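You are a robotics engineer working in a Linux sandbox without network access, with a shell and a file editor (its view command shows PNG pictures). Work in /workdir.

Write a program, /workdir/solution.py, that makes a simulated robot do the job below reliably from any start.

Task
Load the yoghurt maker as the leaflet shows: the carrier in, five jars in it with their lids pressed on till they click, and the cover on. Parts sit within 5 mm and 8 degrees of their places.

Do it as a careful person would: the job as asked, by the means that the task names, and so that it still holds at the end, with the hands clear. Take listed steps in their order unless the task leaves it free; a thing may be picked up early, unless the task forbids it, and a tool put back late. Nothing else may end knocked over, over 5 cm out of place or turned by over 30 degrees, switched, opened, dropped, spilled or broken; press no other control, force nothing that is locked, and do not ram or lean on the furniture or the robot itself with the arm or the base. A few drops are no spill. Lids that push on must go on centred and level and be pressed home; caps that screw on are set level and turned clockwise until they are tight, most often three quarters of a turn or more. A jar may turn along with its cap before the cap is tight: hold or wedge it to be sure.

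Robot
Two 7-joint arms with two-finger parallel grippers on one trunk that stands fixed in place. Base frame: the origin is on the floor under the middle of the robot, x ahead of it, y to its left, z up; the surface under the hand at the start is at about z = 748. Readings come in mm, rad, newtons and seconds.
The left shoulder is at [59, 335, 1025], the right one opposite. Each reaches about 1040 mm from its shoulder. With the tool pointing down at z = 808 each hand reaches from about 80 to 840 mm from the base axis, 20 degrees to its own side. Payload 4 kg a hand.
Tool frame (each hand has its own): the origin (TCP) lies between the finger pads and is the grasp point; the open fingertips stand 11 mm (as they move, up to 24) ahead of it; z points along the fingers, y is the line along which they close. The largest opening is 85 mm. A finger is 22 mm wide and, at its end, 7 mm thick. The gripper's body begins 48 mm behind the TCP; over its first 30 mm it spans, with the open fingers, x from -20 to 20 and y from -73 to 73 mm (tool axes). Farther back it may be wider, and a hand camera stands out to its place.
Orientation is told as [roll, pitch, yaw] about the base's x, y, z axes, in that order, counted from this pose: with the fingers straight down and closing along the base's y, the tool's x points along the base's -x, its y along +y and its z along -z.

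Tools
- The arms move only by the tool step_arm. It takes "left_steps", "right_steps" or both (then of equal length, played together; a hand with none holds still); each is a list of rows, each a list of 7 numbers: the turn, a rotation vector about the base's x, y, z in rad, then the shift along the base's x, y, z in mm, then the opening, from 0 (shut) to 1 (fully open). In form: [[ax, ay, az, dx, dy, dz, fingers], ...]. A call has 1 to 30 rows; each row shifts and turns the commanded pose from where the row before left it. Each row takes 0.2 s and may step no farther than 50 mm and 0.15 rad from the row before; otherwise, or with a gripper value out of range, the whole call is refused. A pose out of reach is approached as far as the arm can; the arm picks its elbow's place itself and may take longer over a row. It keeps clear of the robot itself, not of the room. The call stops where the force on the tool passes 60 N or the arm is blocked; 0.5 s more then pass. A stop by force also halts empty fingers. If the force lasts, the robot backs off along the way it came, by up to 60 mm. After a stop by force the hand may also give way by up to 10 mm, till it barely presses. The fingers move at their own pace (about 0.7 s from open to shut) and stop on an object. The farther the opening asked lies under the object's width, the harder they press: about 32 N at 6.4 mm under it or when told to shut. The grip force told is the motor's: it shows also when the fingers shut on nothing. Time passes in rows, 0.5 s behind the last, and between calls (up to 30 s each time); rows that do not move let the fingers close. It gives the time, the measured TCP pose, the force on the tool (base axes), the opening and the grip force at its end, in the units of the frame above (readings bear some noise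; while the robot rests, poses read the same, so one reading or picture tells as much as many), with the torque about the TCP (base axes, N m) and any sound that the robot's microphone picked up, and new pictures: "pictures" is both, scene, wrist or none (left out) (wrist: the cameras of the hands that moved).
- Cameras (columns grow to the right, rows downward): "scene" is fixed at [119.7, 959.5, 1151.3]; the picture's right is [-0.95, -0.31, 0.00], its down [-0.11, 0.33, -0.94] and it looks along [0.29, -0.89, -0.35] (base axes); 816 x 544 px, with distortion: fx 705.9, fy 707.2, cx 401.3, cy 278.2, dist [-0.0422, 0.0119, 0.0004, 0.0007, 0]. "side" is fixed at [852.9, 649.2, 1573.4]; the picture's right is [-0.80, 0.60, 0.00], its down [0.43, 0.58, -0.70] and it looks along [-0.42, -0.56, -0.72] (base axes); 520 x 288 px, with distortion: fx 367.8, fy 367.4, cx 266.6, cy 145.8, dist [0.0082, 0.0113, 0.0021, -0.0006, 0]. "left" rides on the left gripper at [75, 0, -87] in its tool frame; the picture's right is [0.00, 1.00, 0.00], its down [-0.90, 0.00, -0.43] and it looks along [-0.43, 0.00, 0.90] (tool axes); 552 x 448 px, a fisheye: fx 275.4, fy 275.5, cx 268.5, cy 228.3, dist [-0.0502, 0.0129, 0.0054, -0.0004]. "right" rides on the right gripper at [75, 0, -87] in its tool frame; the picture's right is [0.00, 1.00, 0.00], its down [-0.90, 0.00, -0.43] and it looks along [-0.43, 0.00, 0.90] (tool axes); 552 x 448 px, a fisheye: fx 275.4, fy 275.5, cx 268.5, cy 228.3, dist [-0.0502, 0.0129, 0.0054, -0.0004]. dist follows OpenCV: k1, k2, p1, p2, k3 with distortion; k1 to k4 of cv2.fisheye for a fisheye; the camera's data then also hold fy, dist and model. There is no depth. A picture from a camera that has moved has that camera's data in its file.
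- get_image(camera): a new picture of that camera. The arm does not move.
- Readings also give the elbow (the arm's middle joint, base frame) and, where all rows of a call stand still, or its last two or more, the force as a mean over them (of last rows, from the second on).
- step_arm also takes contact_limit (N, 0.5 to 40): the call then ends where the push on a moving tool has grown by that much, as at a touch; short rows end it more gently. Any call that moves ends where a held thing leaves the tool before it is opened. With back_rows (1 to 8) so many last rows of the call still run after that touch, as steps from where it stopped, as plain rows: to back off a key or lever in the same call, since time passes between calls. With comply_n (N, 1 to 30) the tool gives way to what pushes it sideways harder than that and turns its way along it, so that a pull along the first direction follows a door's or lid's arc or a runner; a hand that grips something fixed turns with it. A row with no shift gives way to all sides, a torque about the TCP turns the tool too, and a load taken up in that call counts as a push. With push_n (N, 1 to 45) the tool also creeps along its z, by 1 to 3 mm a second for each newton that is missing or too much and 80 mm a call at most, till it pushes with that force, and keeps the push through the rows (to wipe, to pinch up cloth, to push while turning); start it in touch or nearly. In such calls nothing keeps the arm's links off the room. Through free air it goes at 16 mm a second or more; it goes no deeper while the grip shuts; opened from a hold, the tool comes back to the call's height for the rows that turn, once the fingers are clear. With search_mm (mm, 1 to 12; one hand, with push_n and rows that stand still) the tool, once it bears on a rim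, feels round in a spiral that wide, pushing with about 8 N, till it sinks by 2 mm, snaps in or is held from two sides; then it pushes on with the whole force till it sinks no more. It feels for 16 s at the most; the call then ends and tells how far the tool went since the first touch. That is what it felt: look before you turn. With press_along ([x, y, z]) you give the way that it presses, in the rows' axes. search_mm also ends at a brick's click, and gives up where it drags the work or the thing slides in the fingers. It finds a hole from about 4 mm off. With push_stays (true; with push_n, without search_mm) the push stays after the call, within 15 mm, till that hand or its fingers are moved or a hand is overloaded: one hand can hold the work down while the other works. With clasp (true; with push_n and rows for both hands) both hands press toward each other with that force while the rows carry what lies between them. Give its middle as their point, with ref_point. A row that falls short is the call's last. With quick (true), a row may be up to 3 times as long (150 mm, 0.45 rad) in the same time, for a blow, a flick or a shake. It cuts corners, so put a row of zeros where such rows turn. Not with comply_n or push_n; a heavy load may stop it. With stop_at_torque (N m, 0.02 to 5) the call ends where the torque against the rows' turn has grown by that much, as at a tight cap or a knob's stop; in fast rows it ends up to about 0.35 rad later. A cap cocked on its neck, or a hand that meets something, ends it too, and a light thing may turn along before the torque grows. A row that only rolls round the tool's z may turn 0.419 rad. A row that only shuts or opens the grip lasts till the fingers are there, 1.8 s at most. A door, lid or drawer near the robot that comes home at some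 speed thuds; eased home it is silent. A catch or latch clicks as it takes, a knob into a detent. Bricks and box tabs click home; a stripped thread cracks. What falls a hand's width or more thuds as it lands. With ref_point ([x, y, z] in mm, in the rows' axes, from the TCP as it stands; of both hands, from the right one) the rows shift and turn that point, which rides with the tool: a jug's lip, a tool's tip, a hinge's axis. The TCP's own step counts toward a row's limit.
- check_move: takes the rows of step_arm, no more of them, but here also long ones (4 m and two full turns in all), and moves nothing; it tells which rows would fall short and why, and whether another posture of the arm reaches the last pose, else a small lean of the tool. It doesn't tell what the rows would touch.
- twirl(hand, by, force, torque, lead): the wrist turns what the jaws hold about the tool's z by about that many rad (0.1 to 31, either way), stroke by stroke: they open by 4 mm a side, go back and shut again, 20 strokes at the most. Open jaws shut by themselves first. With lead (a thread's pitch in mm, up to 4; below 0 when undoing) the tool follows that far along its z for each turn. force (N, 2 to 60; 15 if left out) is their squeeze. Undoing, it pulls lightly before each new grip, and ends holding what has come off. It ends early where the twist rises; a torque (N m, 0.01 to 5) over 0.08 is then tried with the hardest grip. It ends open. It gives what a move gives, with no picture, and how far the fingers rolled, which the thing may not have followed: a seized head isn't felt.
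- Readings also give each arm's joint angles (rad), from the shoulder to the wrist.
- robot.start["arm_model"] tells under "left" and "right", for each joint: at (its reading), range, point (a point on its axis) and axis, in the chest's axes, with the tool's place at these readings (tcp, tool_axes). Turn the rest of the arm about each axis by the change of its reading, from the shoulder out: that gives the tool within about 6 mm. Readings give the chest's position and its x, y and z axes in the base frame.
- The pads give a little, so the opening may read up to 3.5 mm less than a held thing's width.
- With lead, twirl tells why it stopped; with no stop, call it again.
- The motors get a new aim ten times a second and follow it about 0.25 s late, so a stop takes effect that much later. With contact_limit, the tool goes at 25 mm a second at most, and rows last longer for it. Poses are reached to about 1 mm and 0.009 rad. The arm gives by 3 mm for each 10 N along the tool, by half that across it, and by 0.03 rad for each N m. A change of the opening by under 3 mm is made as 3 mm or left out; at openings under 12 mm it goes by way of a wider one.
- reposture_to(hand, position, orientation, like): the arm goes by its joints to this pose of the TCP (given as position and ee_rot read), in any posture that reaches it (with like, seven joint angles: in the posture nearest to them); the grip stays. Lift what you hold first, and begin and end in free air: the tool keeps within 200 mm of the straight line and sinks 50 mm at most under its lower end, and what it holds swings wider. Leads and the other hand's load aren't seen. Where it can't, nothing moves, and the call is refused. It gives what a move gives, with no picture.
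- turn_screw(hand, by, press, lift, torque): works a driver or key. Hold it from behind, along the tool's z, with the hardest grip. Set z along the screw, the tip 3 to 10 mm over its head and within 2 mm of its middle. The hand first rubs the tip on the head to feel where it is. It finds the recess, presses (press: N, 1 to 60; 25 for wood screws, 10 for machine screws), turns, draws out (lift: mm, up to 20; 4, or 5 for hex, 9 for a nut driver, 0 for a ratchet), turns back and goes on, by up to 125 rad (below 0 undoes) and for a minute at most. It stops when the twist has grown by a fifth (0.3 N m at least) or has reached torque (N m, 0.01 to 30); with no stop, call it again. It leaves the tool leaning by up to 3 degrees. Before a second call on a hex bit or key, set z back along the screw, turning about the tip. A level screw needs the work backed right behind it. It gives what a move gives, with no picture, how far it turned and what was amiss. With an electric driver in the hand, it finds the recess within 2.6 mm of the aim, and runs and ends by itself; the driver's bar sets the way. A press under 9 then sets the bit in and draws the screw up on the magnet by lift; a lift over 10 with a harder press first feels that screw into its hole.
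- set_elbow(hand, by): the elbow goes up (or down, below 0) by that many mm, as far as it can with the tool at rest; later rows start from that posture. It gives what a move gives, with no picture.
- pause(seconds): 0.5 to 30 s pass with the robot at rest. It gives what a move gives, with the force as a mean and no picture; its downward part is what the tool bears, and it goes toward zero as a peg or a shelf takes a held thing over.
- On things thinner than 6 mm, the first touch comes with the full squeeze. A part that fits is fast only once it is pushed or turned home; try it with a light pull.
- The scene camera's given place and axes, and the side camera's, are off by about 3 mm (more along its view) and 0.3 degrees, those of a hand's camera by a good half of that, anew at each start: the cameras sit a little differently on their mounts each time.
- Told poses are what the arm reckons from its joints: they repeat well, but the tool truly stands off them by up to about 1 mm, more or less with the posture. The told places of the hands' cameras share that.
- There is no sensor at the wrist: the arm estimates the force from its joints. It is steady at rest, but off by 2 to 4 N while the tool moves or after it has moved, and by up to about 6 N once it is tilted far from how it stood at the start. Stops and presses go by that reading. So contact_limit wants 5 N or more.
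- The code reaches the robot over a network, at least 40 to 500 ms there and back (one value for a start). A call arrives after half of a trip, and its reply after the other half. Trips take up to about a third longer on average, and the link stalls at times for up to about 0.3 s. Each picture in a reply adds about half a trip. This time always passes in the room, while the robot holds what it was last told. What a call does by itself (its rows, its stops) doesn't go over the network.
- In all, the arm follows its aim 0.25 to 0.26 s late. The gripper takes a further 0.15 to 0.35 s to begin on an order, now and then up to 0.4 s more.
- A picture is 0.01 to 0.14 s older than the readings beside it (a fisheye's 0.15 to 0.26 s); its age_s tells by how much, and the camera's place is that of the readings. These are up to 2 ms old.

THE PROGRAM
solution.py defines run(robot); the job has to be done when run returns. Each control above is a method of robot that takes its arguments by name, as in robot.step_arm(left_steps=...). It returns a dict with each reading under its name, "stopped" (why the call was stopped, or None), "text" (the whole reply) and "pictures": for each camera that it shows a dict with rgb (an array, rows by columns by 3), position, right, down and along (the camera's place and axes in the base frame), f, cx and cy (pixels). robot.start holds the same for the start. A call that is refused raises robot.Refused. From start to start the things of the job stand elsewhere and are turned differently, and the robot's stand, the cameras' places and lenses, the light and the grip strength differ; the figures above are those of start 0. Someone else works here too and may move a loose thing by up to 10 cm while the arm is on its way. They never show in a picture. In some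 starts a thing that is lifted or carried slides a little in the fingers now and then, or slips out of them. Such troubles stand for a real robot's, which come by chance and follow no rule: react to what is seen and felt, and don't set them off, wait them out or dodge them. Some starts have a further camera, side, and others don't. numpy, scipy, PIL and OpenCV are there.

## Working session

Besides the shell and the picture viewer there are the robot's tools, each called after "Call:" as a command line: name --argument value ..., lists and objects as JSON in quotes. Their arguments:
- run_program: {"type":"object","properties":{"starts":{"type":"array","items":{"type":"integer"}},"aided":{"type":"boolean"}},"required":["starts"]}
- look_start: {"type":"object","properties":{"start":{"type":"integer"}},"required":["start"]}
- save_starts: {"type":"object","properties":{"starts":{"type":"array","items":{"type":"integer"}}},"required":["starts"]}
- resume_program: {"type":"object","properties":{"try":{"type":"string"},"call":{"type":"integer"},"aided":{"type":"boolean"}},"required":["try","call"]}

Start 0 reads:
clock: 0.0
left_position: [509.0, 190.2, 1050.4]
left_ee_rot: [0.001, -0.002, 0.0]
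left_ft_force: [0.0, 0.0, 0.0]
left_moment: [0.0, 0.0, 0.0]
left_finger_gap: 85.2
left_grasp_force: 0.0
left_joint angles: [-0.201, 0.52, -0.855, 1.332, 0.389, 1.459, 2.512]
left_elbow: [259.1, 377.9, 1392.1]
right_position: [497.8, -217.9, 1059.5]
right_ee_rot: [0.0, 0.0, 0.0]
right_ft_force: [0.0, 0.0, 0.0]
right_moment: [0.0, 0.0, 0.0]
right_finger_gap: 85.2
right_grasp_force: 0.1
right_joint angles: [-0.346, 0.511, -0.993, 1.372, 0.424, 1.48, 2.519]
right_elbow: [247.1, -406.0, 1394.2]
chest position: [0.2, -0.1, 1024.9]
chest axes: [[1.0, 0.0, 0.0], [0.0, 1.0, 0.0], [0.0, 0.0, 1.0]]
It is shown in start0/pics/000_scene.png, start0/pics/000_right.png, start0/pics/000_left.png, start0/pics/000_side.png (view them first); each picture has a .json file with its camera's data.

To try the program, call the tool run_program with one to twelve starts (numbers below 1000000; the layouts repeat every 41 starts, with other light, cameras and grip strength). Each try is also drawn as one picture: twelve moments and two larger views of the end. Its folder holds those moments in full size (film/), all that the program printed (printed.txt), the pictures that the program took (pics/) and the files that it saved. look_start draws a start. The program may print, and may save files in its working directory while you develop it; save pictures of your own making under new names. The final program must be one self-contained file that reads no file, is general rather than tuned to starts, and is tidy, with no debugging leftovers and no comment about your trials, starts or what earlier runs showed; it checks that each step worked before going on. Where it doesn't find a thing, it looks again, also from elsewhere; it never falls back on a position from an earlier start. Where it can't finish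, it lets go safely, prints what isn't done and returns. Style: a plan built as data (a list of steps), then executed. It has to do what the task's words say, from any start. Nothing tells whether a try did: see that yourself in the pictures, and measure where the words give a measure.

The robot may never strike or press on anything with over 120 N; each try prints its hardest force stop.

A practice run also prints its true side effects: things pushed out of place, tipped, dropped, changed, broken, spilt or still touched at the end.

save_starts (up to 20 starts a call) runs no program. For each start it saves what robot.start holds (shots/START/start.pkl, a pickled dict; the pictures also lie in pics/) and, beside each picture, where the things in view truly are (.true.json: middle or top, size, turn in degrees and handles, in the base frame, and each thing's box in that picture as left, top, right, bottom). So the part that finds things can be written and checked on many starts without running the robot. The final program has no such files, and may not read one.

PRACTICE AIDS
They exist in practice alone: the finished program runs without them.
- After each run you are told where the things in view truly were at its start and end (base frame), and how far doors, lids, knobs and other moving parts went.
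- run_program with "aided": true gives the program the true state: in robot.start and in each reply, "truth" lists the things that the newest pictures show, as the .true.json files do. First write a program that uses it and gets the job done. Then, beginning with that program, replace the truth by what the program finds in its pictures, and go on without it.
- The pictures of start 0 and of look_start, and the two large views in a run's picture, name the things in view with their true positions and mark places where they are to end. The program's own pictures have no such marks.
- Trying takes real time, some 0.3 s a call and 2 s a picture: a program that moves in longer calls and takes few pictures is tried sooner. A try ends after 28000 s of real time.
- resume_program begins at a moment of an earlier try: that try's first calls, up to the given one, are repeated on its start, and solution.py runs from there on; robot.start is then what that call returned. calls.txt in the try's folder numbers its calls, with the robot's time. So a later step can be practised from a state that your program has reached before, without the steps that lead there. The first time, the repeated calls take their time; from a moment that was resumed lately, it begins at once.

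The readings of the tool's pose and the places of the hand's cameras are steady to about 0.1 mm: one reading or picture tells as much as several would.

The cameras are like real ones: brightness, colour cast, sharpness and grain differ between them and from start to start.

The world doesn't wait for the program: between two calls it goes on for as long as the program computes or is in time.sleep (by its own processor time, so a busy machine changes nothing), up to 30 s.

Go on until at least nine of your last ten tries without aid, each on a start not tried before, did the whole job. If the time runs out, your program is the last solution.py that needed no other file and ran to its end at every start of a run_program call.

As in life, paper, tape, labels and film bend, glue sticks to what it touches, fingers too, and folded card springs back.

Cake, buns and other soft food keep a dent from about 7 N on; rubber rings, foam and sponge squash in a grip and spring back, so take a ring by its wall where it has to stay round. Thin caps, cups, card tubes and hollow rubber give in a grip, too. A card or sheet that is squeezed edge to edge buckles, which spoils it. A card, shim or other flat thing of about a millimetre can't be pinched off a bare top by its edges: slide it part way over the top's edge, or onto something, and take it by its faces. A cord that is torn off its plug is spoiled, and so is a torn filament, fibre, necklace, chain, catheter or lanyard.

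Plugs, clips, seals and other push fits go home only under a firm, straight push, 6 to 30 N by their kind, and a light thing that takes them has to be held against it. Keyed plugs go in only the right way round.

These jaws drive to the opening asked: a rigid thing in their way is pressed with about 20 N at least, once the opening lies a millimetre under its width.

```bash
cd /workdir; ls -laR . | head -50; cat start0/pics/*.json; nproc; free -g; python3 -c "import cv2, scipy, numpy; print(cv2.__version__, scipy.__version__, numpy.__version__)"
```

```text
.:
total 16
drwxr-xr-x  4 agent agent 4096 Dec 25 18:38 .
drwxr-xr-x 22 root  root  4096 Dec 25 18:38 ..
drwxr-xr-x  2 agent agent 4096 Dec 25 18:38 pics
drwxr-xr-x  3 agent agent 4096 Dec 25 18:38 start0

./pics:
total 8
drwxr-xr-x 2 agent agent 4096 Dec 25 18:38 .
drwxr-xr-x 4 agent agent 4096 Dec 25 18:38 ..

./start0:
total 12
drwxr-xr-x 3 agent agent 4096 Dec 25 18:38 .
drwxr-xr-x 4 agent agent 4096 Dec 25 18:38 ..
drwxr-xr-x 2 agent agent 4096 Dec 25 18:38 pics

./start0/pics:
total 1412
drwxr-xr-x 2 agent agent   4096 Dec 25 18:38 .
drwxr-xr-x 3 agent agent   4096 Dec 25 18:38 ..
-rw-r--r-- 1 agent agent    269 Jan  1  1970 000_left.json
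-rw-r--r-- 1 agent agent 313077 Jan  1  1970 000_left.png
-rw-r--r-- 1 agent agent    272 Jan  1  1970 000_right.json
-rw-r--r-- 1 agent agent 309179 Jan  1  1970 000_right.png
-rw-r--r-- 1 agent agent    275 Jan  1  1970 000_scene.json
-rw-r--r-- 1 agent agent 545030 Jan  1  1970 000_scene.png
-rw-r--r-- 1 agent agent    273 Jan  1  1970 000_side.json
-rw-r--r-- 1 agent agent 243953 Jan  1  1970 000_side.png
{"position": [434.5, 190.5, 1138.0], "right": [0.0009, 1.0, 0.0016], "down": [0.9016, -0.0015, 0.4326], "along": [0.4326, 0.001, -0.9016], "f": 275.4, "cx": 268.5, "cy": 228.3, "fy": 275.5, "dist": [-0.0502, 0.0129, 0.0054, -0.0004], "model": "fisheye", "age_s": 0.183}{"position": [422.5, -218.2, 1146.0], "right": [0.0011, 1.0, 0.0004], "down": [0.9022, -0.0012, 0.4314], "along": [0.4314, -0.0001, -0.9022], "f": 275.4, "cx": 268.5, "cy": 228.3, "fy": 275.5, "dist": [-0.0502, 0.0129, 0.0054, -0.0004], "model": "fisheye", "age_s": 0.178}{"position": [119.7, 959.5, 1151.3], "right": [-0.9522, -0.3055, 0.0], "down": [-0.1062, 0.3308, -0.9377], "along": [0.2865, -0.8929, -0.3475], "f": 705.9, "cx": 401.3, "cy": 278.2, "fy": 707.2, "dist": [-0.0422, 0.0119, 0.0004, 0.0007, 0], "model": "radial", "age_s": 0.089}{"position": [852.9, 649.2, 1573.4], "right": [-0.8026, 0.5965, 0.0], "down": [0.428, 0.5759, -0.6966], "along": [-0.4155, -0.5591, -0.7175], "f": 367.8, "cx": 266.6, "cy": 145.8, "fy": 367.4, "dist": [0.0082, 0.0113, 0.0021, -0.0006, 0], "model": "radial", "age_s": 0.105}2
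               total        used        free      shared  buff/cache   available
Mem:               3           0           3           0           0           3
Swap:              0           0           0
4.12.0 1.16.1 2.3.5
```

View /workdir/start0/pics/000_scene.png

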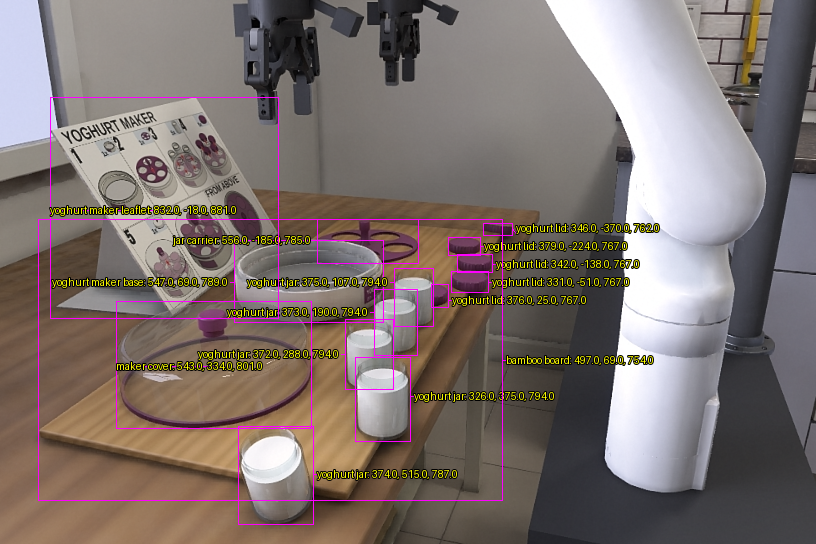

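View /workdir/start0/pics/000_right.png

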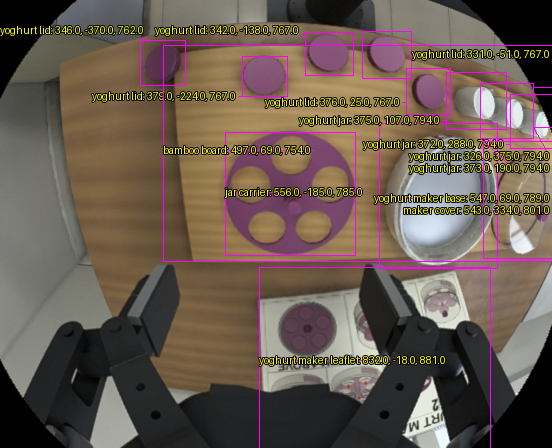

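View /workdir/start0/pics/000_left.png

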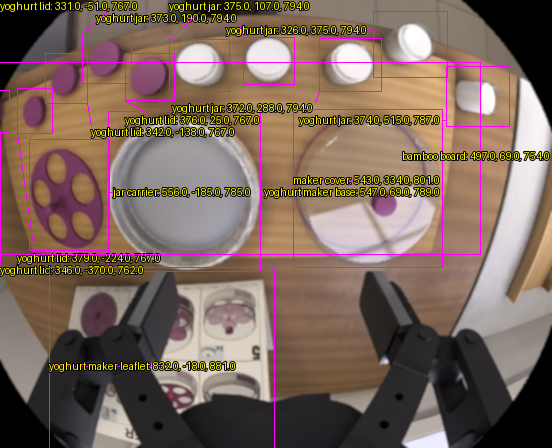

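View /workdir/start0/pics/000_side.png

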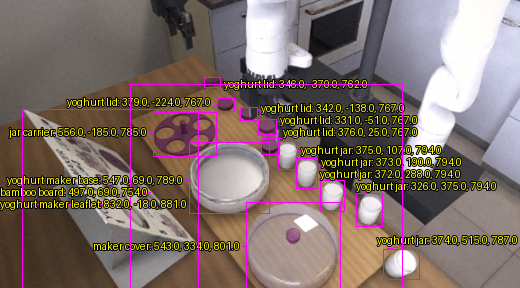

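Call:
save_starts --starts '[0,1,2,3,4,5,6,7,8,9,10,11,12,13,14,15,16,17,18,19]'

```text
shots/0: start.pkl, pics/000_scene.true.json, pics/000_right.true.json, pics/000_left.true.json, pics/000_side.true.json
shots/1: start.pkl, pics/000_scene.true.json, pics/000_right.true.json, pics/000_left.true.json, pics/000_side.true.json
shots/2: start.pkl, pics/000_scene.true.json, pics/000_right.true.json, pics/000_left.true.json, pics/000_side.true.json
shots/3: start.pkl, pics/000_scene.true.json, pics/000_right.true.json, pics/000_left.true.json, pics/000_side.true.json
shots/4: start.pkl, pics/000_scene.true.json, pics/000_right.true.json, pics/000_left.true.json, pics/000_side.true.json
shots/5: start.pkl, pics/000_scene.true.json, pics/000_right.true.json, pics/000_left.true.json, pics/000_side.true.json
shots/6: start.pkl, pics/000_scene.true.json, pics/000_right.true.json, pics/000_left.true.json, pics/000_side.true.json
shots/7: start.pkl, pics/000_scene.true.json, pics/000_right.true.json, pics/000_left.true.json, pics/000_side.true.json
shots/8: start.pkl, pics/000_scene.true.json, pics/000_right.true.json, pics/000_left.true.json, pics/000_side.true.json
shots/9: start.pkl, pics/000_scene.true.json, pics/000_right.true.json, pics/000_left.true.json, pics/000_side.true.json
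shots/10: start.pkl, pics/000_scene.true.json, pics/000_right.true.json, pics/000_left.true.json, pics/000_side.true.json
shots/11: start.pkl, pics/000_scene.true.json, pics/000_right.true.json, pics/000_left.true.json, pics/000_side.true.json
shots/12: start.pkl, pics/000_scene.true.json, pics/000_right.true.json, pics/000_left.true.json, pics/000_side.true.json
shots/13: start.pkl, pics/000_scene.true.json, pics/000_right.true.json, pics/000_left.true.json, pics/000_side.true.json
shots/14: start.pkl, pics/000_scene.true.json, pics/000_right.true.json, pics/000_left.true.json, pics/000_side.true.json
shots/15: start.pkl, pics/000_scene.true.json, pics/000_right.true.json, pics/000_left.true.json, pics/000_side.true.json
shots/16: start.pkl, pics/000_scene.true.json, pics/000_right.true.json, pics/000_left.true.json, pics/000_side.true.json
shots/17: start.pkl, pics/000_scene.true.json, pics/000_right.true.json, pics/000_left.true.json, pics/000_side.true.json
shots/18: start.pkl, pics/000_scene.true.json, pics/000_right.true.json, pics/000_left.true.json, pics/000_side.true.json
shots/19: start.pkl, pics/000_scene.true.json, pics/000_right.true.json, pics/000_left.true.json, pics/000_side.true.json
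```

```bash
cd /workdir; ls -R shots/0; cat shots/0/pics/000_scene.true.json; echo; python3 -c "
import pickle
s=pickle.load(open('shots/0/start.pkl','rb'))
for k,v in s.items():
    if k=='pictures':
        for c,p in v.items():
            print(c,{a:(b if a!='rgb' else b.shape) for a,b in p.items()})
    else: print(k,repr(v))
"
```

```text
shots/0:
pics
start.pkl

shots/0/pics:
000_left.json
000_left.png
000_left.true.json
000_right.json
000_right.png
000_right.true.json
000_scene.json
000_scene.png
000_scene.true.json
000_side.json
000_side.png
000_side.true.json
{"time_s": 0.0, "things": [{"name": "yoghurt maker base", "centre": [547.0, 69.0, 789.0], "size": [216.0, 216.0, 58.0], "yaw": -89.0, "tilt": 0, "foot_top_z": [760.0, 818.0], "box": [234, 240, 383, 322]}, {"name": "jar carrier", "centre": [556.0, -185.0, 785.0], "size": [194.0, 194.0, 50.0], "yaw": -89.0, "tilt": 0, "foot_top_z": [760.0, 810.0], "box": [317, 219, 418, 263]}, {"name": "yoghurt jar", "centre": [326.0, 375.0, 794.0], "size": [54.0, 54.0, 68.0], "yaw": -3.0, "tilt": 0, "foot_top_z": [760.0, 828.0], "box": [355, 357, 410, 441]}, {"name": "yoghurt jar", "centre": [372.0, 288.0, 794.0], "size": [54.0, 54.0, 68.0], "yaw": -12.0, "tilt": 0, "foot_top_z": [760.0, 828.0], "box": [345, 319, 393, 389]}, {"name": "yoghurt jar", "centre": [374.0, 515.0, 787.0], "size": [54.0, 54.0, 68.0], "yaw": 178.0, "tilt": 16, "foot_top_z": [747.0, 828.0], "box": [238, 426, 313, 524]}, {"name": "yoghurt jar", "centre": [373.0, 190.0, 794.0], "size": [54.0, 54.0, 68.0], "yaw": -89.0, "tilt": 0, "foot_top_z": [760.0, 828.0], "box": [374, 289, 417, 355]}, {"name": "yoghurt jar", "centre": [375.0, 107.0, 794.0], "size": [54.0, 54.0, 68.0], "yaw": -89.0, "tilt": 0, "foot_top_z": [760.0, 828.0], "box": [394, 268, 433, 326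]}, {"name": "maker cover", "centre": [543.0, 334.0, 801.0], "size": [216.0, 216.0, 81.0], "yaw": -89.0, "tilt": 0, "foot_top_z": [760.0, 841.0], "box": [116, 301, 311, 428]}, {"name": "yoghurt lid", "centre": [376.0, 25.0, 767.0], "size": [57.0, 57.0, 15.0], "yaw": -89.0, "tilt": 0, "foot_top_z": [760.0, 775.0], "box": [431, 284, 448, 307]}, {"name": "yoghurt lid", "centre": [331.0, -51.0, 767.0], "size": [57.0, 57.0, 15.0], "yaw": 92.0, "tilt": 0, "foot_top_z": [760.0, 775.0], "box": [451, 271, 488, 292]}, {"name": "yoghurt lid", "centre": [342.0, -138.0, 767.0], "size": [57.0, 57.0, 15.0], "yaw": -1.0, "tilt": 0, "foot_top_z": [760.0, 775.0], "box": [457, 254, 492, 272]}, {"name": "yoghurt lid", "centre": [379.0, -224.0, 767.0], "size": [57.0, 57.0, 15.0], "yaw": -89.0, "tilt": 0, "foot_top_z": [760.0, 775.0], "box": [448, 237, 480, 255]}, {"name": "yoghurt lid", "centre": [346.0, -370.0, 762.0], "size": [57.0, 57.0, 15.0], "yaw": 38.0, "tilt": 15, "foot_top_z": [745.0, 780.0], "box": [483, 223, 512, 235]}, {"name": "bamboo board", "centre": [497.0, 69.0, 754.0], "size": [840.0, 340.0, 12.0], "yaw": -89.0, "tilt": 0, "foot_top_z": [748.0, 760.0], "box": [38, 219, 502, 500]}, {"name": "yoghurt maker leaflet", "centre": [832.0, -18.0, 881.0], "size": [420.0, 193.0, 265.0], "yaw": -84.0, "tilt": 0, "foot_top_z": [748.0, 1013.0], "box": [50, 97, 278, 318]}]}
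stopped None
text 'clock: 0.0\nleft_position: [509.0, 190.2, 1050.4]\nleft_ee_rot: [0.001, -0.002, 0.0]\nleft_ft_force: [0.0, 0.0, 0.0]\nleft_moment: [0.0, 0.0, 0.0]\nleft_finger_gap: 85.2\nleft_grasp_force: 0.0\nleft_joint angles: [-0.201, 0.52, -0.855, 1.332, 0.389, 1.459, 2.512]\nleft_elbow: [259.1, 377.9, 1392.1]\nright_position: [497.8, -217.9, 1059.5]\nright_ee_rot: [0.0, 0.0, 0.0]\nright_ft_force: [0.0, 0.0, 0.0]\nright_moment: [0.0, 0.0, 0.0]\nright_finger_gap: 85.2\nright_grasp_force: 0.1\nright_joint angles: [-0.346, 0.511, -0.993, 1.372, 0.424, 1.48, 2.519]\nright_elbow: [247.1, -406.0, 1394.2]\nchest position: [0.2, -0.1, 1024.9]\nchest axes: [[1.0, 0.0, 0.0], [0.0, 1.0, 0.0], [0.0, 0.0, 1.0]]'
clock 0.0
left_position [509.0, 190.2, 1050.4]
left_ee_rot [0.001, -0.002, 0.0]
left_ft_force [0.0, 0.0, 0.0]
left_moment [0.0, 0.0, 0.0]
left_finger_gap 85.2
left_grasp_force 0.0
left_joint angles [-0.201, 0.52, -0.855, 1.332, 0.389, 1.459, 2.512]
left_elbow [259.1, 377.9, 1392.1]
right_position [497.8, -217.9, 1059.5]
right_ee_rot [0.0, 0.0, 0.0]
right_ft_force [0.0, 0.0, 0.0]
right_moment [0.0, 0.0, 0.0]
right_finger_gap 85.2
right_grasp_force 0.1
right_joint angles [-0.346, 0.511, -0.993, 1.372, 0.424, 1.48, 2.519]
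right_elbow [247.1, -406.0, 1394.2]
chest position [0.2, -0.1, 1024.9]
chest axes [[1.0, 0.0, 0.0], [0.0, 1.0, 0.0], [0.0, 0.0, 1.0]]
scene {'position': array([ 119.7,  959.5, 1151.3]), 'right': array([-0.9522, -0.3055,  0.    ]), 'down': array([-0.1062,  0.3308, -0.9377]), 'along': array([ 0.2865, -0.8929, -0.3475]), 'f': 705.9, 'cx': 401.3, 'cy': 278.2, 'fy': 707.2, 'dist': array([-0.0422,  0.0119,  0.0004,  0.0007,  0.    ]), 'model': 'radial', 'age_s': 0.089, 'rgb': (544, 816, 3)}
right {'position': array([ 422.5, -218.2, 1146. ]), 'right': array([1.1e-03, 1.0e+00, 4.0e-04]), 'down': array([ 0.9022, -0.0012,  0.4314]), 'along': array([ 4.314e-01, -1.000e-04, -9.022e-01]), 'f': 275.4, 'cx': 268.5, 'cy': 228.3, 'fy': 275.5, 'dist': array([-0.0502,  0.0129,  0.0054, -0.0004]), 'model': 'fisheye', 'age_s': 0.178, 'rgb': (448, 552, 3)}
left {'position': array([ 434.5,  190.5, 1138. ]), 'right': array([9.0e-04, 1.0e+00, 1.6e-03]), 'down': array([ 0.9016, -0.0015,  0.4326]), 'along': array([ 0.4326,  0.001 , -0.9016]), 'f': 275.4, 'cx': 268.5, 'cy': 228.3, 'fy': 275.5, 'dist': array([-0.0502,  0.0129,  0.0054, -0.0004]), 'model': 'fisheye', 'age_s': 0.183, 'rgb': (448, 552, 3)}
side {'position': array([ 852.9,  649.2, 1573.4]), 'right': array([-0.8026,  0.5965,  0.    ]), 'down': array([ 0.428 ,  0.5759, -0.6966]), 'along': array([-0.4155, -0.5591, -0.7175]), 'f': 367.8, 'cx': 266.6, 'cy': 145.8, 'fy': 367.4, 'dist': array([ 0.0082,  0.0113,  0.0021, -0.0006,  0.    ]), 'model': 'radial', 'age_s': 0.105, 'rgb': (288, 520, 3)}
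arm_model {'left': {'at': [-0.20071, 0.52046, -0.85486, 1.33099, 0.39008, 1.45944, 2.51205], 'range': [[-3.05433, 3.05433], [-2.19911, 2.19911], [-3.05433, 3.05433], [0.03491, 2.53073], [-3.05433, 3.05433], [-2.04204, 2.04204], [-3.05433, 3.05433]], 'point': [[60.0, 330.0, -128.4], [58.9, 335.3, 0.0], [160.2, 362.4, 182.5], [259.4, 378.3, 367.5], [423.7, 251.6, 346.7], [508.8, 189.5, 335.0], [509.0, 189.8, 167.5]], 'axis': [[0.0, 0.0, -1.0], [-0.1994, 0.9799, 0.0], [0.4872, 0.0992, 0.8676], [0.5106, 0.7736, -0.3752], [0.8039, -0.5844, -0.1108], [0.5882, 0.8087, 0.0029], [0.0019, 0.0022, -1.0]], 'slides': [False, False, False, False, False, False, False], 'tcp': [509.2, 190.1, 25.5], 'tool_axes': [[-1.0, -0.0006, -0.0019], [-0.0006, 1.0, 0.0022], [0.0019, 0.0022, -1.0]]}, 'right': {'at': [-0.34592, 0.51225, -0.99362, 1.37113, 0.42481, 1.48074, 2.51834], 'range': [[-3.05433, 3.05433], [-2.19911, 2.19911], [-3.05433, 3.05433], [0.03491, 2.53073], [-3.05433, 3.05433], [-2.04204, 2.04204], [-3.05433, 3.05433]], 'point': [[60.0, -330.0, -128.4], [58.2, -335.1, 0.0], [153.0, -376.0, 183.4], [246.8, -406.1, 369.4], [412.1, -280.0, 353.4], [497.7, -218.3, 344.0], [497.7, -218.0, 176.5]], 'axis': [[0.0, 0.0, 1.0], [0.339, 0.9408, 0.0], [-0.4611, 0.1662, -0.8717], [-0.5022, 0.761, 0.4107], [-0.8085, -0.5817, 0.0892], [-0.584, 0.8118, 0.0002], [-0.0005, -0.0006, 1.0]], 'slides': [False, False, False, False, False, False, False], 'tcp': [497.7, -217.9, 34.5], 'tool_axes': [[-1.0, -0.0004, -0.0005], [-0.0004, 1.0, 0.0006], [0.0005, 0.0006, -1.0]]}}
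```

View /workdir/shots/0/pics/000_scene.png

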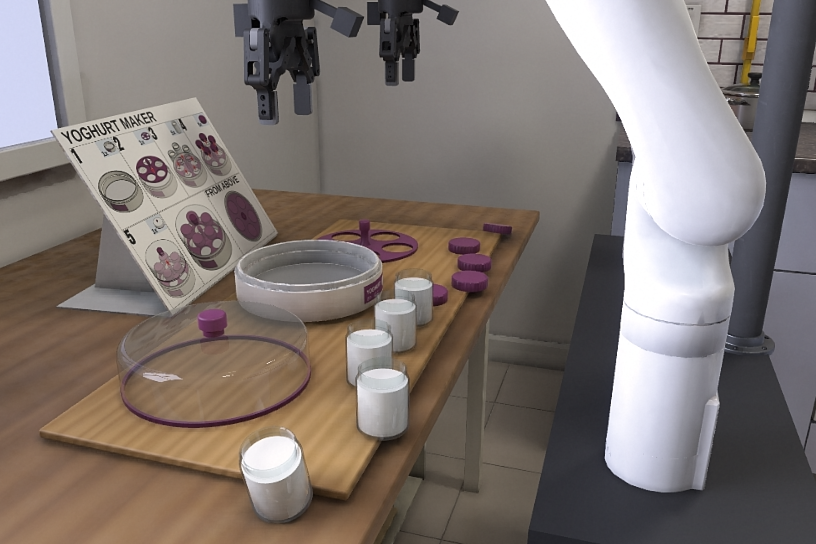

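```bash
cd /workdir; cat > tr.py <<'E'
import json,glob,sys,pickle
def truth(s):
    T={}
    for f in sorted(glob.glob(f'shots/{s}/pics/*.true.json')):
        for t in json.load(open(f))['things']:
            T[(t['name'],tuple(t['centre']))]=t
    return sorted(T.values(),key=lambda t:(t['name'],t['centre'][1]))
if __name__=='__main__':
  for s in sys.argv[1:]:
    st=pickle.load(open(f'shots/{s}/start.pkl','rb'))
    print('---',s,list(st['pictures']),st['left_position'],st['right_position'],st['chest position'],st['pictures']['scene']['position'], [st['pictures'][k]['rgb'].shape[:2] for k in st['pictures']],st['pictures']['left']['f'])
    for t in truth(s):
        print('  ',t['name'][-10:],[int(v) for v in t['centre']],[int(v) for v in t['size']],int(t['yaw']),t['tilt'],[int(v) for v in t['foot_top_z']])
E
python3 tr.py 1 2 3 4 5 6 7 8
```

```text
--- 1 ['scene', 'right', 'left', 'side'] [474.9, 263.8, 1025.4] [448.2, -102.9, 1102.9] [0.0, 0.1, 1024.9] [ 146.9  986.6 1178. ] [(544, 816), (448, 552), (448, 552), (288, 520)] 275.4
   mboo board [589, 100, 754] [840, 340, 12] -92 0 [748, 760]
   ar carrier [658, -184, 785] [194, 194, 50] 87 0 [760, 810]
   aker cover [646, 363, 801] [216, 216, 81] -92 0 [760, 841]
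   oghurt jar [468, 143, 794] [54, 54, 68] -92 0 [760, 828]
   oghurt jar [470, 226, 794] [54, 54, 68] -92 0 [760, 828]
   oghurt jar [473, 309, 794] [54, 54, 68] -92 0 [760, 828]
   oghurt jar [475, 392, 794] [54, 54, 68] -92 0 [760, 828]
   oghurt jar [492, 553, 787] [54, 54, 68] 67 15 [745, 829]
   oghurt lid [479, -296, 767] [57, 57, 15] 75 0 [760, 775]
   oghurt lid [435, -198, 767] [57, 57, 15] -48 0 [760, 775]
   oghurt lid [461, -105, 767] [57, 57, 15] -92 0 [760, 775]
   oghurt lid [464, -22, 767] [57, 57, 15] -92 0 [760, 775]
   oghurt lid [466, 61, 767] [57, 57, 15] -92 0 [760, 775]
   maker base [639, 98, 789] [216, 216, 58] -92 0 [760, 818]
--- 2 ['scene', 'right', 'left', 'side'] [423.0, 180.9, 1067.0] [481.8, -249.8, 1064.8] [0.1, 0.1, 1024.6] [  12.6  877.2 1278.6] [(544, 816), (448, 552), (448, 552), (288, 520)] 275.4
   mboo board [556, 45, 754] [840, 340, 12] -90 0 [748, 760]
   ar carrier [600, -327, 785] [194, 194, 50] 104 0 [760, 810]
   aker cover [607, 309, 801] [216, 216, 81] -90 0 [760, 841]
   oghurt jar [405, 83, 794] [54, 54, 68] 88 0 [760, 828]
   oghurt jar [435, 168, 794] [54, 54, 68] -90 0 [760, 828]
   oghurt jar [435, 251, 794] [54, 54, 68] -90 0 [760, 828]
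   oghurt jar [419, 338, 794] [54, 54, 68] -11 0 [760, 828]
   oghurt jar [464, 498, 782] [54, 54, 68] 17 0 [748, 816]
   oghurt lid [414, -423, 755] [57, 57, 15] -3 0 [748, 763]
   oghurt lid [394, -250, 767] [57, 57, 15] 180 0 [760, 775]
   oghurt lid [400, -162, 767] [57, 57, 15] -164 0 [760, 775]
   oghurt lid [634, -152, 767] [57, 57, 15] 159 0 [760, 775]
   oghurt lid [488, -134, 767] [57, 57, 15] 53 0 [760, 775]
   maker base [606, 44, 789] [216, 216, 58] -90 0 [760, 818]
--- 3 ['scene', 'right', 'left', 'side'] [478.8, 256.8, 1053.1] [445.2, -116.3, 1115.5] [-0.1, -0.1, 1024.8] [  -7.2  863.4 1103.4] [(544, 816), (448, 552), (448, 552), (288, 520)] 275.4
   mboo board [590, 40, 754] [840, 340, 12] -90 0 [748, 760]
   ar carrier [645, -215, 785] [194, 194, 50] -90 0 [760, 810]
   aker cover [683, 382, 801] [216, 216, 81] -4 0 [760, 841]
   oghurt jar [443, 170, 794] [54, 54, 68] -173 0 [760, 828]
   oghurt jar [664, 211, 794] [54, 54, 68] 7 0 [760, 828]
   oghurt jar [429, 355, 794] [54, 54, 68] 35 0 [760, 828]
   oghurt jar [520, 367, 794] [54, 54, 68] 98 0 [760, 828]
   oghurt jar [494, 502, 782] [54, 54, 68] 64 0 [748, 816]
   oghurt lid [436, -415, 755] [57, 57, 15] 175 0 [748, 763]
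   oghurt lid [567, -388, 765] [57, 57, 15] -167 21 [746, 784]
   oghurt lid [459, -279, 767] [57, 57, 15] -150 0 [760, 775]
   oghurt lid [468, -85, 767] [57, 57, 15] -90 0 [760, 775]
   oghurt lid [483, 254, 767] [57, 57, 15] 13 0 [760, 775]
   maker base [670, 11, 789] [216, 216, 58] 89 0 [760, 818]
--- 4 ['scene', 'right', 'left', 'side'] [451.5, 302.3, 1045.2] [434.5, -148.9, 1114.4] [-0.1, -0.1, 1024.7] [  100.7 -1025.3  1466.5] [(544, 816), (448, 552), (448, 552), (288, 520)] 275.4
   mboo board [642, 65, 754] [840, 340, 12] -88 0 [748, 760]
   ar carrier [696, -235, 785] [194, 194, 50] 95 0 [760, 810]
   aker cover [684, 332, 801] [216, 216, 81] -88 0 [760, 841]
   oghurt jar [519, 101, 794] [54, 54, 68] -88 0 [760, 828]
   oghurt jar [514, 267, 794] [54, 54, 68] -88 0 [760, 828]
   oghurt jar [474, 345, 794] [54, 54, 68] 123 0 [760, 828]
   oghurt jar [478, 469, 794] [54, 54, 68] 67 0 [760, 828]
   oghurt jar [564, 516, 782] [54, 54, 68] -54 0 [748, 816]
   oghurt lid [520, -345, 767] [57, 57, 15] -178 0 [760, 775]
   oghurt lid [529, -229, 767] [57, 57, 15] -88 0 [760, 775]
   oghurt lid [527, -146, 767] [57, 57, 15] -88 0 [760, 775]
   oghurt lid [524, -63, 767] [57, 57, 15] -88 0 [760, 775]
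   oghurt lid [522, 20, 767] [57, 57, 15] -88 0 [760, 775]
   maker base [692, 67, 789] [216, 216, 58] -88 0 [760, 818]
--- 5 ['scene', 'right', 'left', 'side'] [437.9, 140.9, 1111.7] [414.1, -199.0, 1119.5] [0.2, 0.2, 1024.7] [  67.5 1198.5 1319. ] [(544, 816), (448, 552), (448, 552), (288, 520)] 275.4
   mboo board [547, -11, 754] [840, 340, 12] -90 0 [748, 760]
   ar carrier [600, -266, 785] [194, 194, 50] -90 0 [760, 810]
   aker cover [599, 254, 801] [216, 216, 81] -90 0 [760, 841]
   oghurt jar [444, 39, 794] [54, 54, 68] -90 0 [760, 828]
   oghurt jar [426, 113, 794] [54, 54, 68] -90 0 [760, 828]
   oghurt jar [434, 200, 794] [54, 54, 68] 115 0 [760, 828]
   oghurt jar [427, 279, 794] [54, 54, 68] -90 0 [760, 828]
   oghurt jar [441, 454, 782] [54, 54, 68] -49 0 [748, 816]
   oghurt lid [461, -446, 763] [57, 57, 15] -117 17 [745, 781]
   oghurt lid [381, -317, 767] [57, 57, 15] 84 0 [760, 775]
   oghurt lid [424, -218, 767] [57, 57, 15] -90 0 [760, 775]
   oghurt lid [424, -135, 767] [57, 57, 15] -90 0 [760, 775]
   oghurt lid [378, -51, 767] [57, 57, 15] 75 0 [760, 775]
   maker base [597, -11, 789] [216, 216, 58] -90 0 [760, 818]
--- 6 ['scene', 'right', 'left', 'side'] [483.5, 361.7, 1112.3] [451.4, -86.8, 1037.3] [0.1, 0.0, 1024.7] [ 312.9 -785.3 1253.4] [(544, 816), (448, 552), (448, 552), (288, 520)] 275.4
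   mboo board [593, 118, 754] [840, 340, 12] -89 0 [748, 760]
   ar carrier [636, -135, 785] [194, 194, 50] -171 0 [760, 810]
   aker cover [640, 384, 801] [216, 216, 81] -89 0 [760, 841]
   oghurt jar [440, 164, 794] [54, 54, 68] -157 0 [760, 828]
   oghurt jar [468, 323, 794] [54, 54, 68] -89 0 [760, 828]
   oghurt jar [421, 430, 794] [54, 54, 68] -15 0 [760, 828]
   oghurt jar [473, 520, 794] [54, 54, 68] 78 0 [760, 828]
   oghurt jar [556, 593, 774] [54, 54, 68] -174 90 [737, 812]
   oghurt lid [454, -335, 755] [57, 57, 15] 51 0 [748, 763]
   oghurt lid [464, -215, 767] [57, 57, 15] -105 0 [760, 775]
   oghurt lid [473, -91, 767] [57, 57, 15] -89 0 [760, 775]
   oghurt lid [431, -7, 767] [57, 57, 15] -137 0 [760, 775]
   oghurt lid [471, 75, 767] [57, 57, 15] -89 0 [760, 775]
   maker base [643, 119, 789] [216, 216, 58] -89 0 [760, 818]
--- 7 ['scene', 'right', 'left', 'side'] [497.5, 218.9, 1060.7] [477.3, -260.7, 1036.6] [0.0, 0.0, 1025.0] [  90.9  815.9 1171.9] [(544, 816), (448, 552), (448, 552), (288, 520)] 275.4
   mboo board [581, -7, 754] [840, 340, 12] -90 0 [748, 760]
   ar carrier [636, -346, 785] [194, 194, 50] 65 0 [760, 810]
   aker cover [618, 320, 801] [216, 216, 81] -4 0 [760, 841]
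   oghurt jar [432, 124, 794] [54, 54, 68] 17 0 [760, 828]
   oghurt jar [733, 153, 794] [54, 54, 68] -56 0 [760, 828]
   oghurt jar [608, 154, 794] [54, 54, 68] -147 0 [760, 828]
   oghurt jar [415, 306, 794] [54, 54, 68] 156 0 [760, 828]
   oghurt jar [431, 399, 794] [54, 54, 68] -18 0 [760, 828]
   oghurt lid [446, -469, 755] [57, 57, 15] -52 0 [748, 763]
   oghurt lid [459, -298, 767] [57, 57, 15] -90 0 [760, 775]
   oghurt lid [459, -215, 767] [57, 57, 15] -90 0 [760, 775]
   oghurt lid [459, -132, 767] [57, 57, 15] -90 0 [760, 775]
   oghurt lid [467, 9, 767] [57, 57, 15] -73 0 [760, 775]
   maker base [631, -7, 789] [216, 216, 58] -90 0 [760, 818]
--- 8 ['scene', 'right', 'left', 'side'] [516.5, 171.0, 1022.5] [520.5, -157.6, 1015.4] [0.0, -0.0, 1024.8] [ 299.9 -917.8 1078.2] [(544, 816), (448, 552), (448, 552), (288, 520)] 275.4
   mboo board [542, 33, 754] [840, 340, 12] -91 0 [748, 760]
   ar carrier [618, -222, 785] [194, 194, 50] -97 0 [760, 810]
   aker cover [596, 278, 801] [216, 216, 81] 81 0 [760, 841]
   oghurt jar [383, 59, 794] [54, 54, 68] 28 0 [760, 828]
   oghurt jar [421, 158, 794] [54, 54, 68] -91 0 [760, 828]
   oghurt jar [425, 302, 794] [54, 54, 68] 90 0 [760, 828]
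   oghurt jar [397, 380, 794] [54, 54, 68] -179 0 [760, 828]
   oghurt jar [433, 487, 782] [54, 54, 68] 126 0 [748, 816]
   oghurt lid [462, -423, 755] [57, 57, 15] 16 0 [748, 763]
   oghurt lid [435, -336, 767] [57, 57, 15] 27 0 [760, 775]
   oghurt lid [442, -218, 767] [57, 57, 15] -6 0 [760, 775]
   oghurt lid [415, -125, 767] [57, 57, 15] -53 0 [760, 775]
   oghurt lid [381, -28, 767] [57, 57, 15] -84 0 [760, 775]
   maker base [592, 33, 789] [216, 216, 58] -91 0 [760, 818]
   er leaflet [885, 62, 881] [420, 193, 265] -86 0 [748, 1013]
```

```bash
cd /workdir; mkdir -p v; python3 -c "
import cv2,numpy as np
ims=[cv2.resize(cv2.imread(f'shots/{s}/pics/000_scene.png'),(480,320),interpolation=cv2.INTER_AREA) for s in range(20)]
for i,im in enumerate(ims): cv2.putText(im,str(i),(5,25),0,0.9,(0,255,255),2)
cv2.imwrite('v/all.png',np.vstack([np.hstack(ims[i*4:i*4+4]) for i in range(5)]))
im=cv2.imread('shots/0/pics/000_scene.png')[90:330,40:290]
cv2.imwrite('v/leaf.png',cv2.resize(im,None,fx=4,fy=4,interpolation=cv2.INTER_CUBIC))
"
```

```text
(no output)
```

View /workdir/v/all.png

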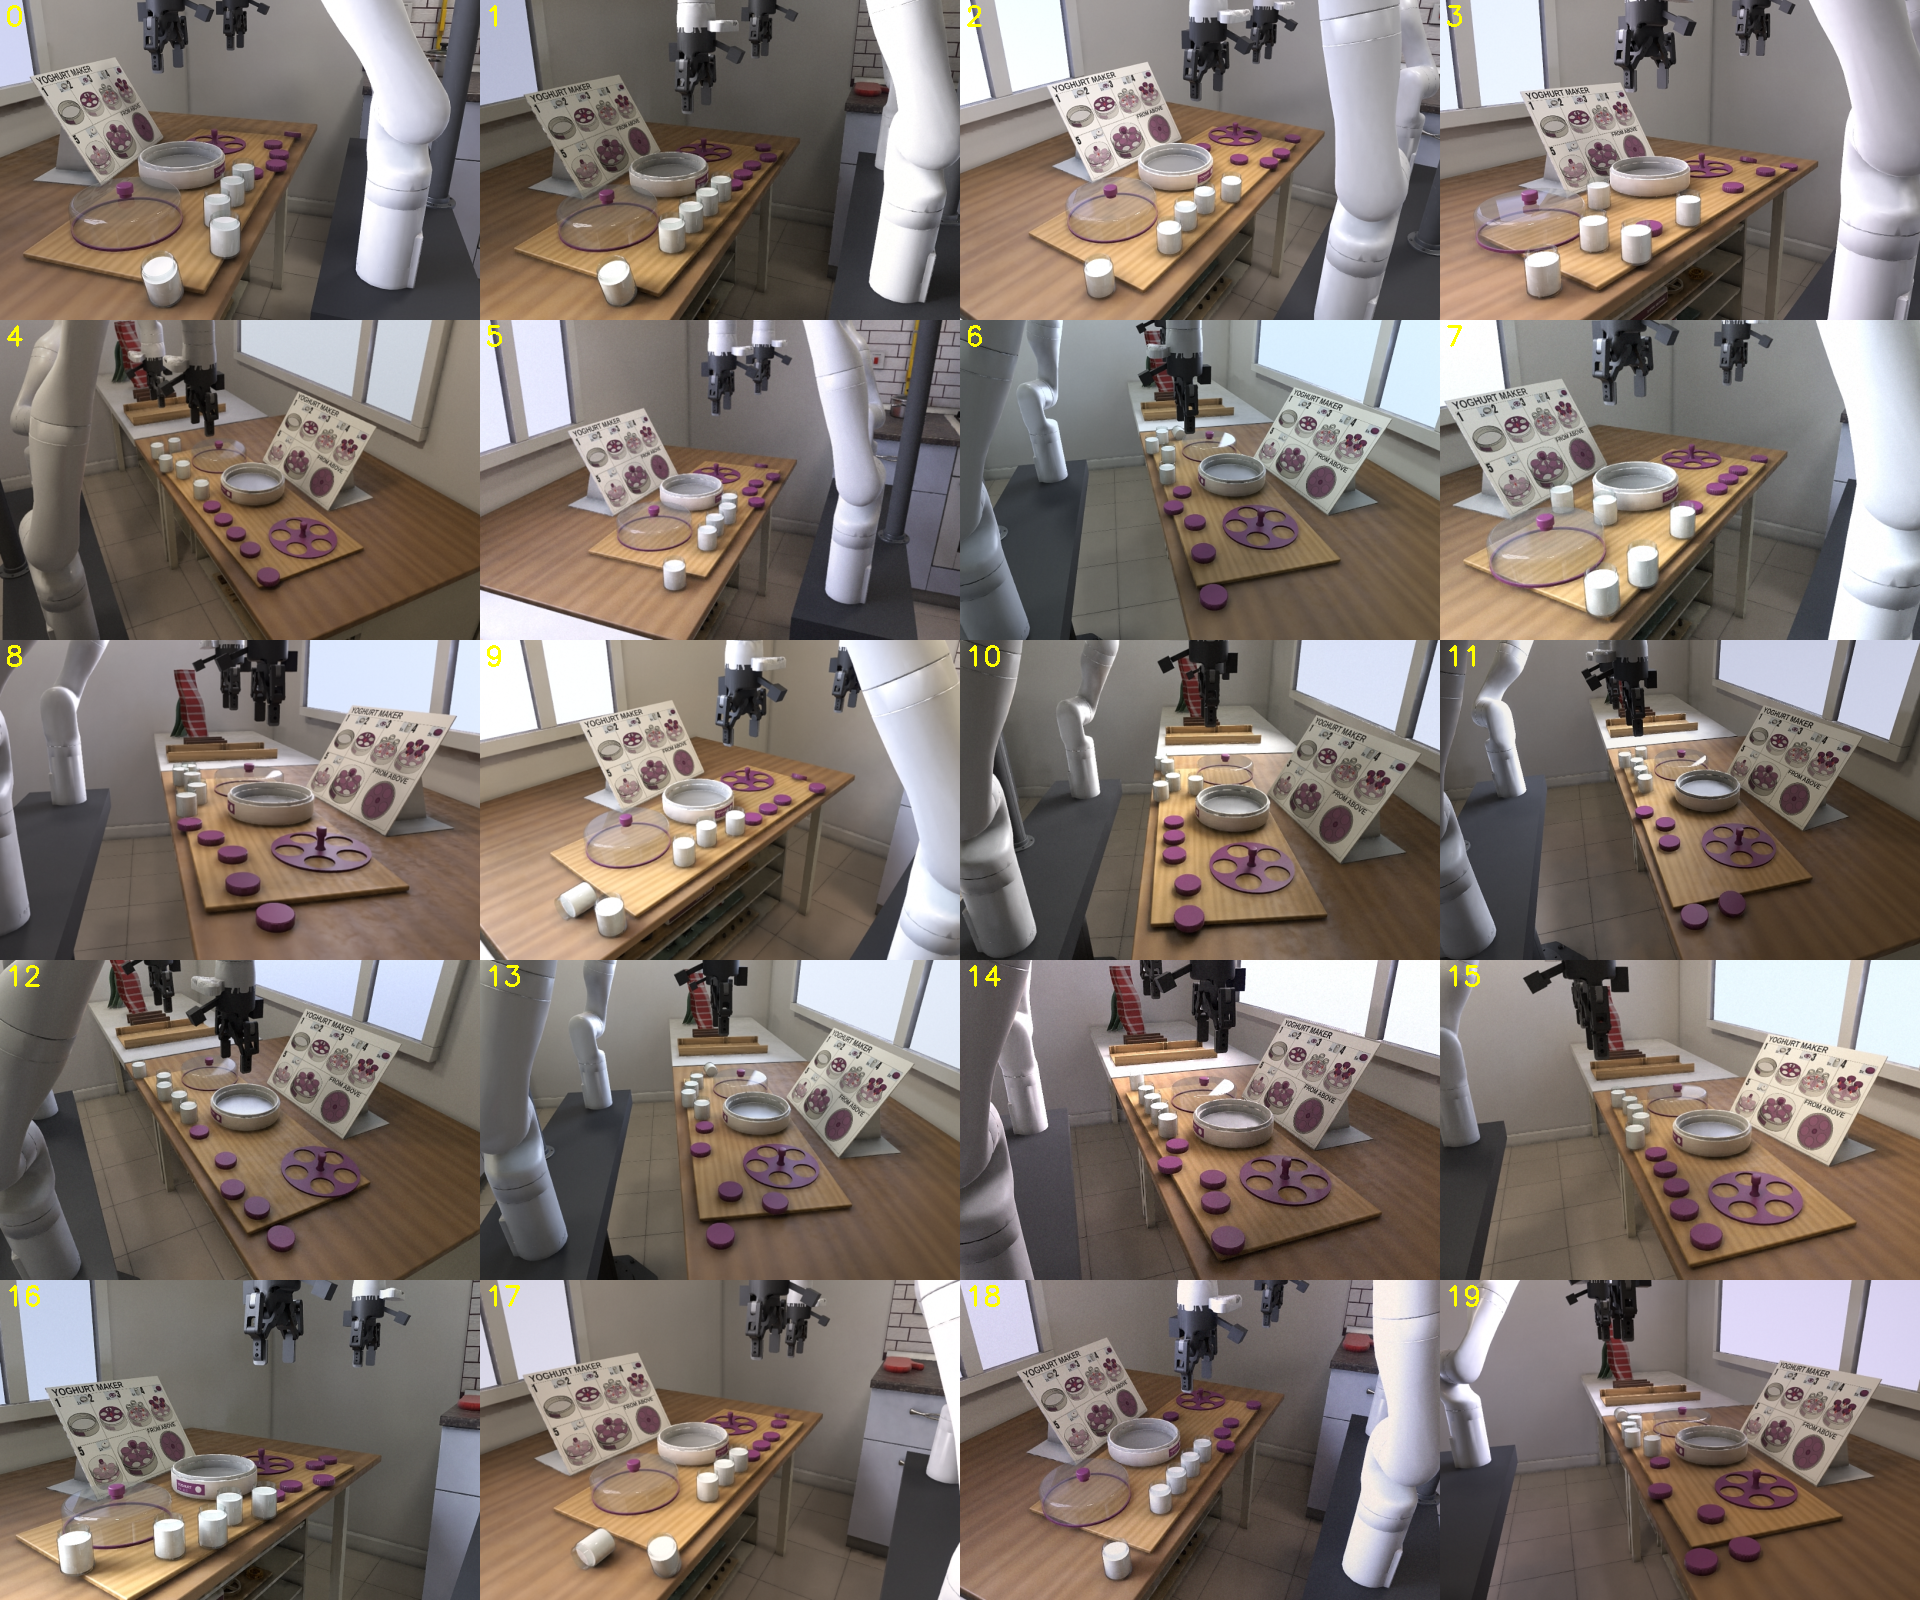

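Call:
save_starts --starts '[20,21,22,23,24,25,26,27,28,29,30,31,32,33,34,35,36,37,38,39]'

```text
shots/20: start.pkl, pics/000_scene.true.json, pics/000_right.true.json, pics/000_left.true.json, pics/000_side.true.json
shots/21: start.pkl, pics/000_scene.true.json, pics/000_right.true.json, pics/000_left.true.json, pics/000_side.true.json
shots/22: start.pkl, pics/000_scene.true.json, pics/000_right.true.json, pics/000_left.true.json, pics/000_side.true.json
shots/23: start.pkl, pics/000_scene.true.json, pics/000_right.true.json, pics/000_left.true.json, pics/000_side.true.json
shots/24: start.pkl, pics/000_scene.true.json, pics/000_right.true.json, pics/000_left.true.json, pics/000_side.true.json
shots/25: start.pkl, pics/000_scene.true.json, pics/000_right.true.json, pics/000_left.true.json, pics/000_side.true.json
shots/26: start.pkl, pics/000_scene.true.json, pics/000_right.true.json, pics/000_left.true.json, pics/000_side.true.json
shots/27: start.pkl, pics/000_scene.true.json, pics/000_right.true.json, pics/000_left.true.json, pics/000_side.true.json
shots/28: start.pkl, pics/000_scene.true.json, pics/000_right.true.json, pics/000_left.true.json, pics/000_side.true.json
shots/29: start.pkl, pics/000_scene.true.json, pics/000_right.true.json, pics/000_left.true.json, pics/000_side.true.json
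shots/30: start.pkl, pics/000_scene.true.json, pics/000_right.true.json, pics/000_left.true.json, pics/000_side.true.json
shots/31: start.pkl, pics/000_scene.true.json, pics/000_right.true.json, pics/000_left.true.json, pics/000_side.true.json
shots/32: start.pkl, pics/000_scene.true.json, pics/000_right.true.json, pics/000_left.true.json, pics/000_side.true.json
shots/33: start.pkl, pics/000_scene.true.json, pics/000_right.true.json, pics/000_left.true.json, pics/000_side.true.json
shots/34: start.pkl, pics/000_scene.true.json, pics/000_right.true.json, pics/000_left.true.json, pics/000_side.true.json
shots/35: start.pkl, pics/000_scene.true.json, pics/000_right.true.json, pics/000_left.true.json, pics/000_side.true.json
shots/36: start.pkl, pics/000_scene.true.json, pics/000_right.true.json, pics/000_left.true.json, pics/000_side.true.json
shots/37: start.pkl, pics/000_scene.true.json, pics/000_right.true.json, pics/000_left.true.json, pics/000_side.true.json
shots/38: start.pkl, pics/000_scene.true.json, pics/000_right.true.json, pics/000_left.true.json, pics/000_side.true.json
shots/39: start.pkl, pics/000_scene.true.json, pics/000_right.true.json, pics/000_left.true.json, pics/000_side.true.json
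```

Call:
save_starts --starts '[40,41,42,43,47,50]'

```text
shots/40: start.pkl, pics/000_scene.true.json, pics/000_right.true.json, pics/000_left.true.json, pics/000_side.true.json
shots/41: start.pkl, pics/000_scene.true.json, pics/000_right.true.json, pics/000_left.true.json, pics/000_side.true.json
shots/42: start.pkl, pics/000_scene.true.json, pics/000_right.true.json, pics/000_left.true.json, pics/000_side.true.json
shots/43: start.pkl, pics/000_scene.true.json, pics/000_right.true.json, pics/000_left.true.json, pics/000_side.true.json
shots/47: start.pkl, pics/000_scene.true.json, pics/000_right.true.json, pics/000_left.true.json, pics/000_side.true.json
shots/50: start.pkl, pics/000_scene.true.json, pics/000_right.true.json, pics/000_left.true.json, pics/000_side.true.json
```

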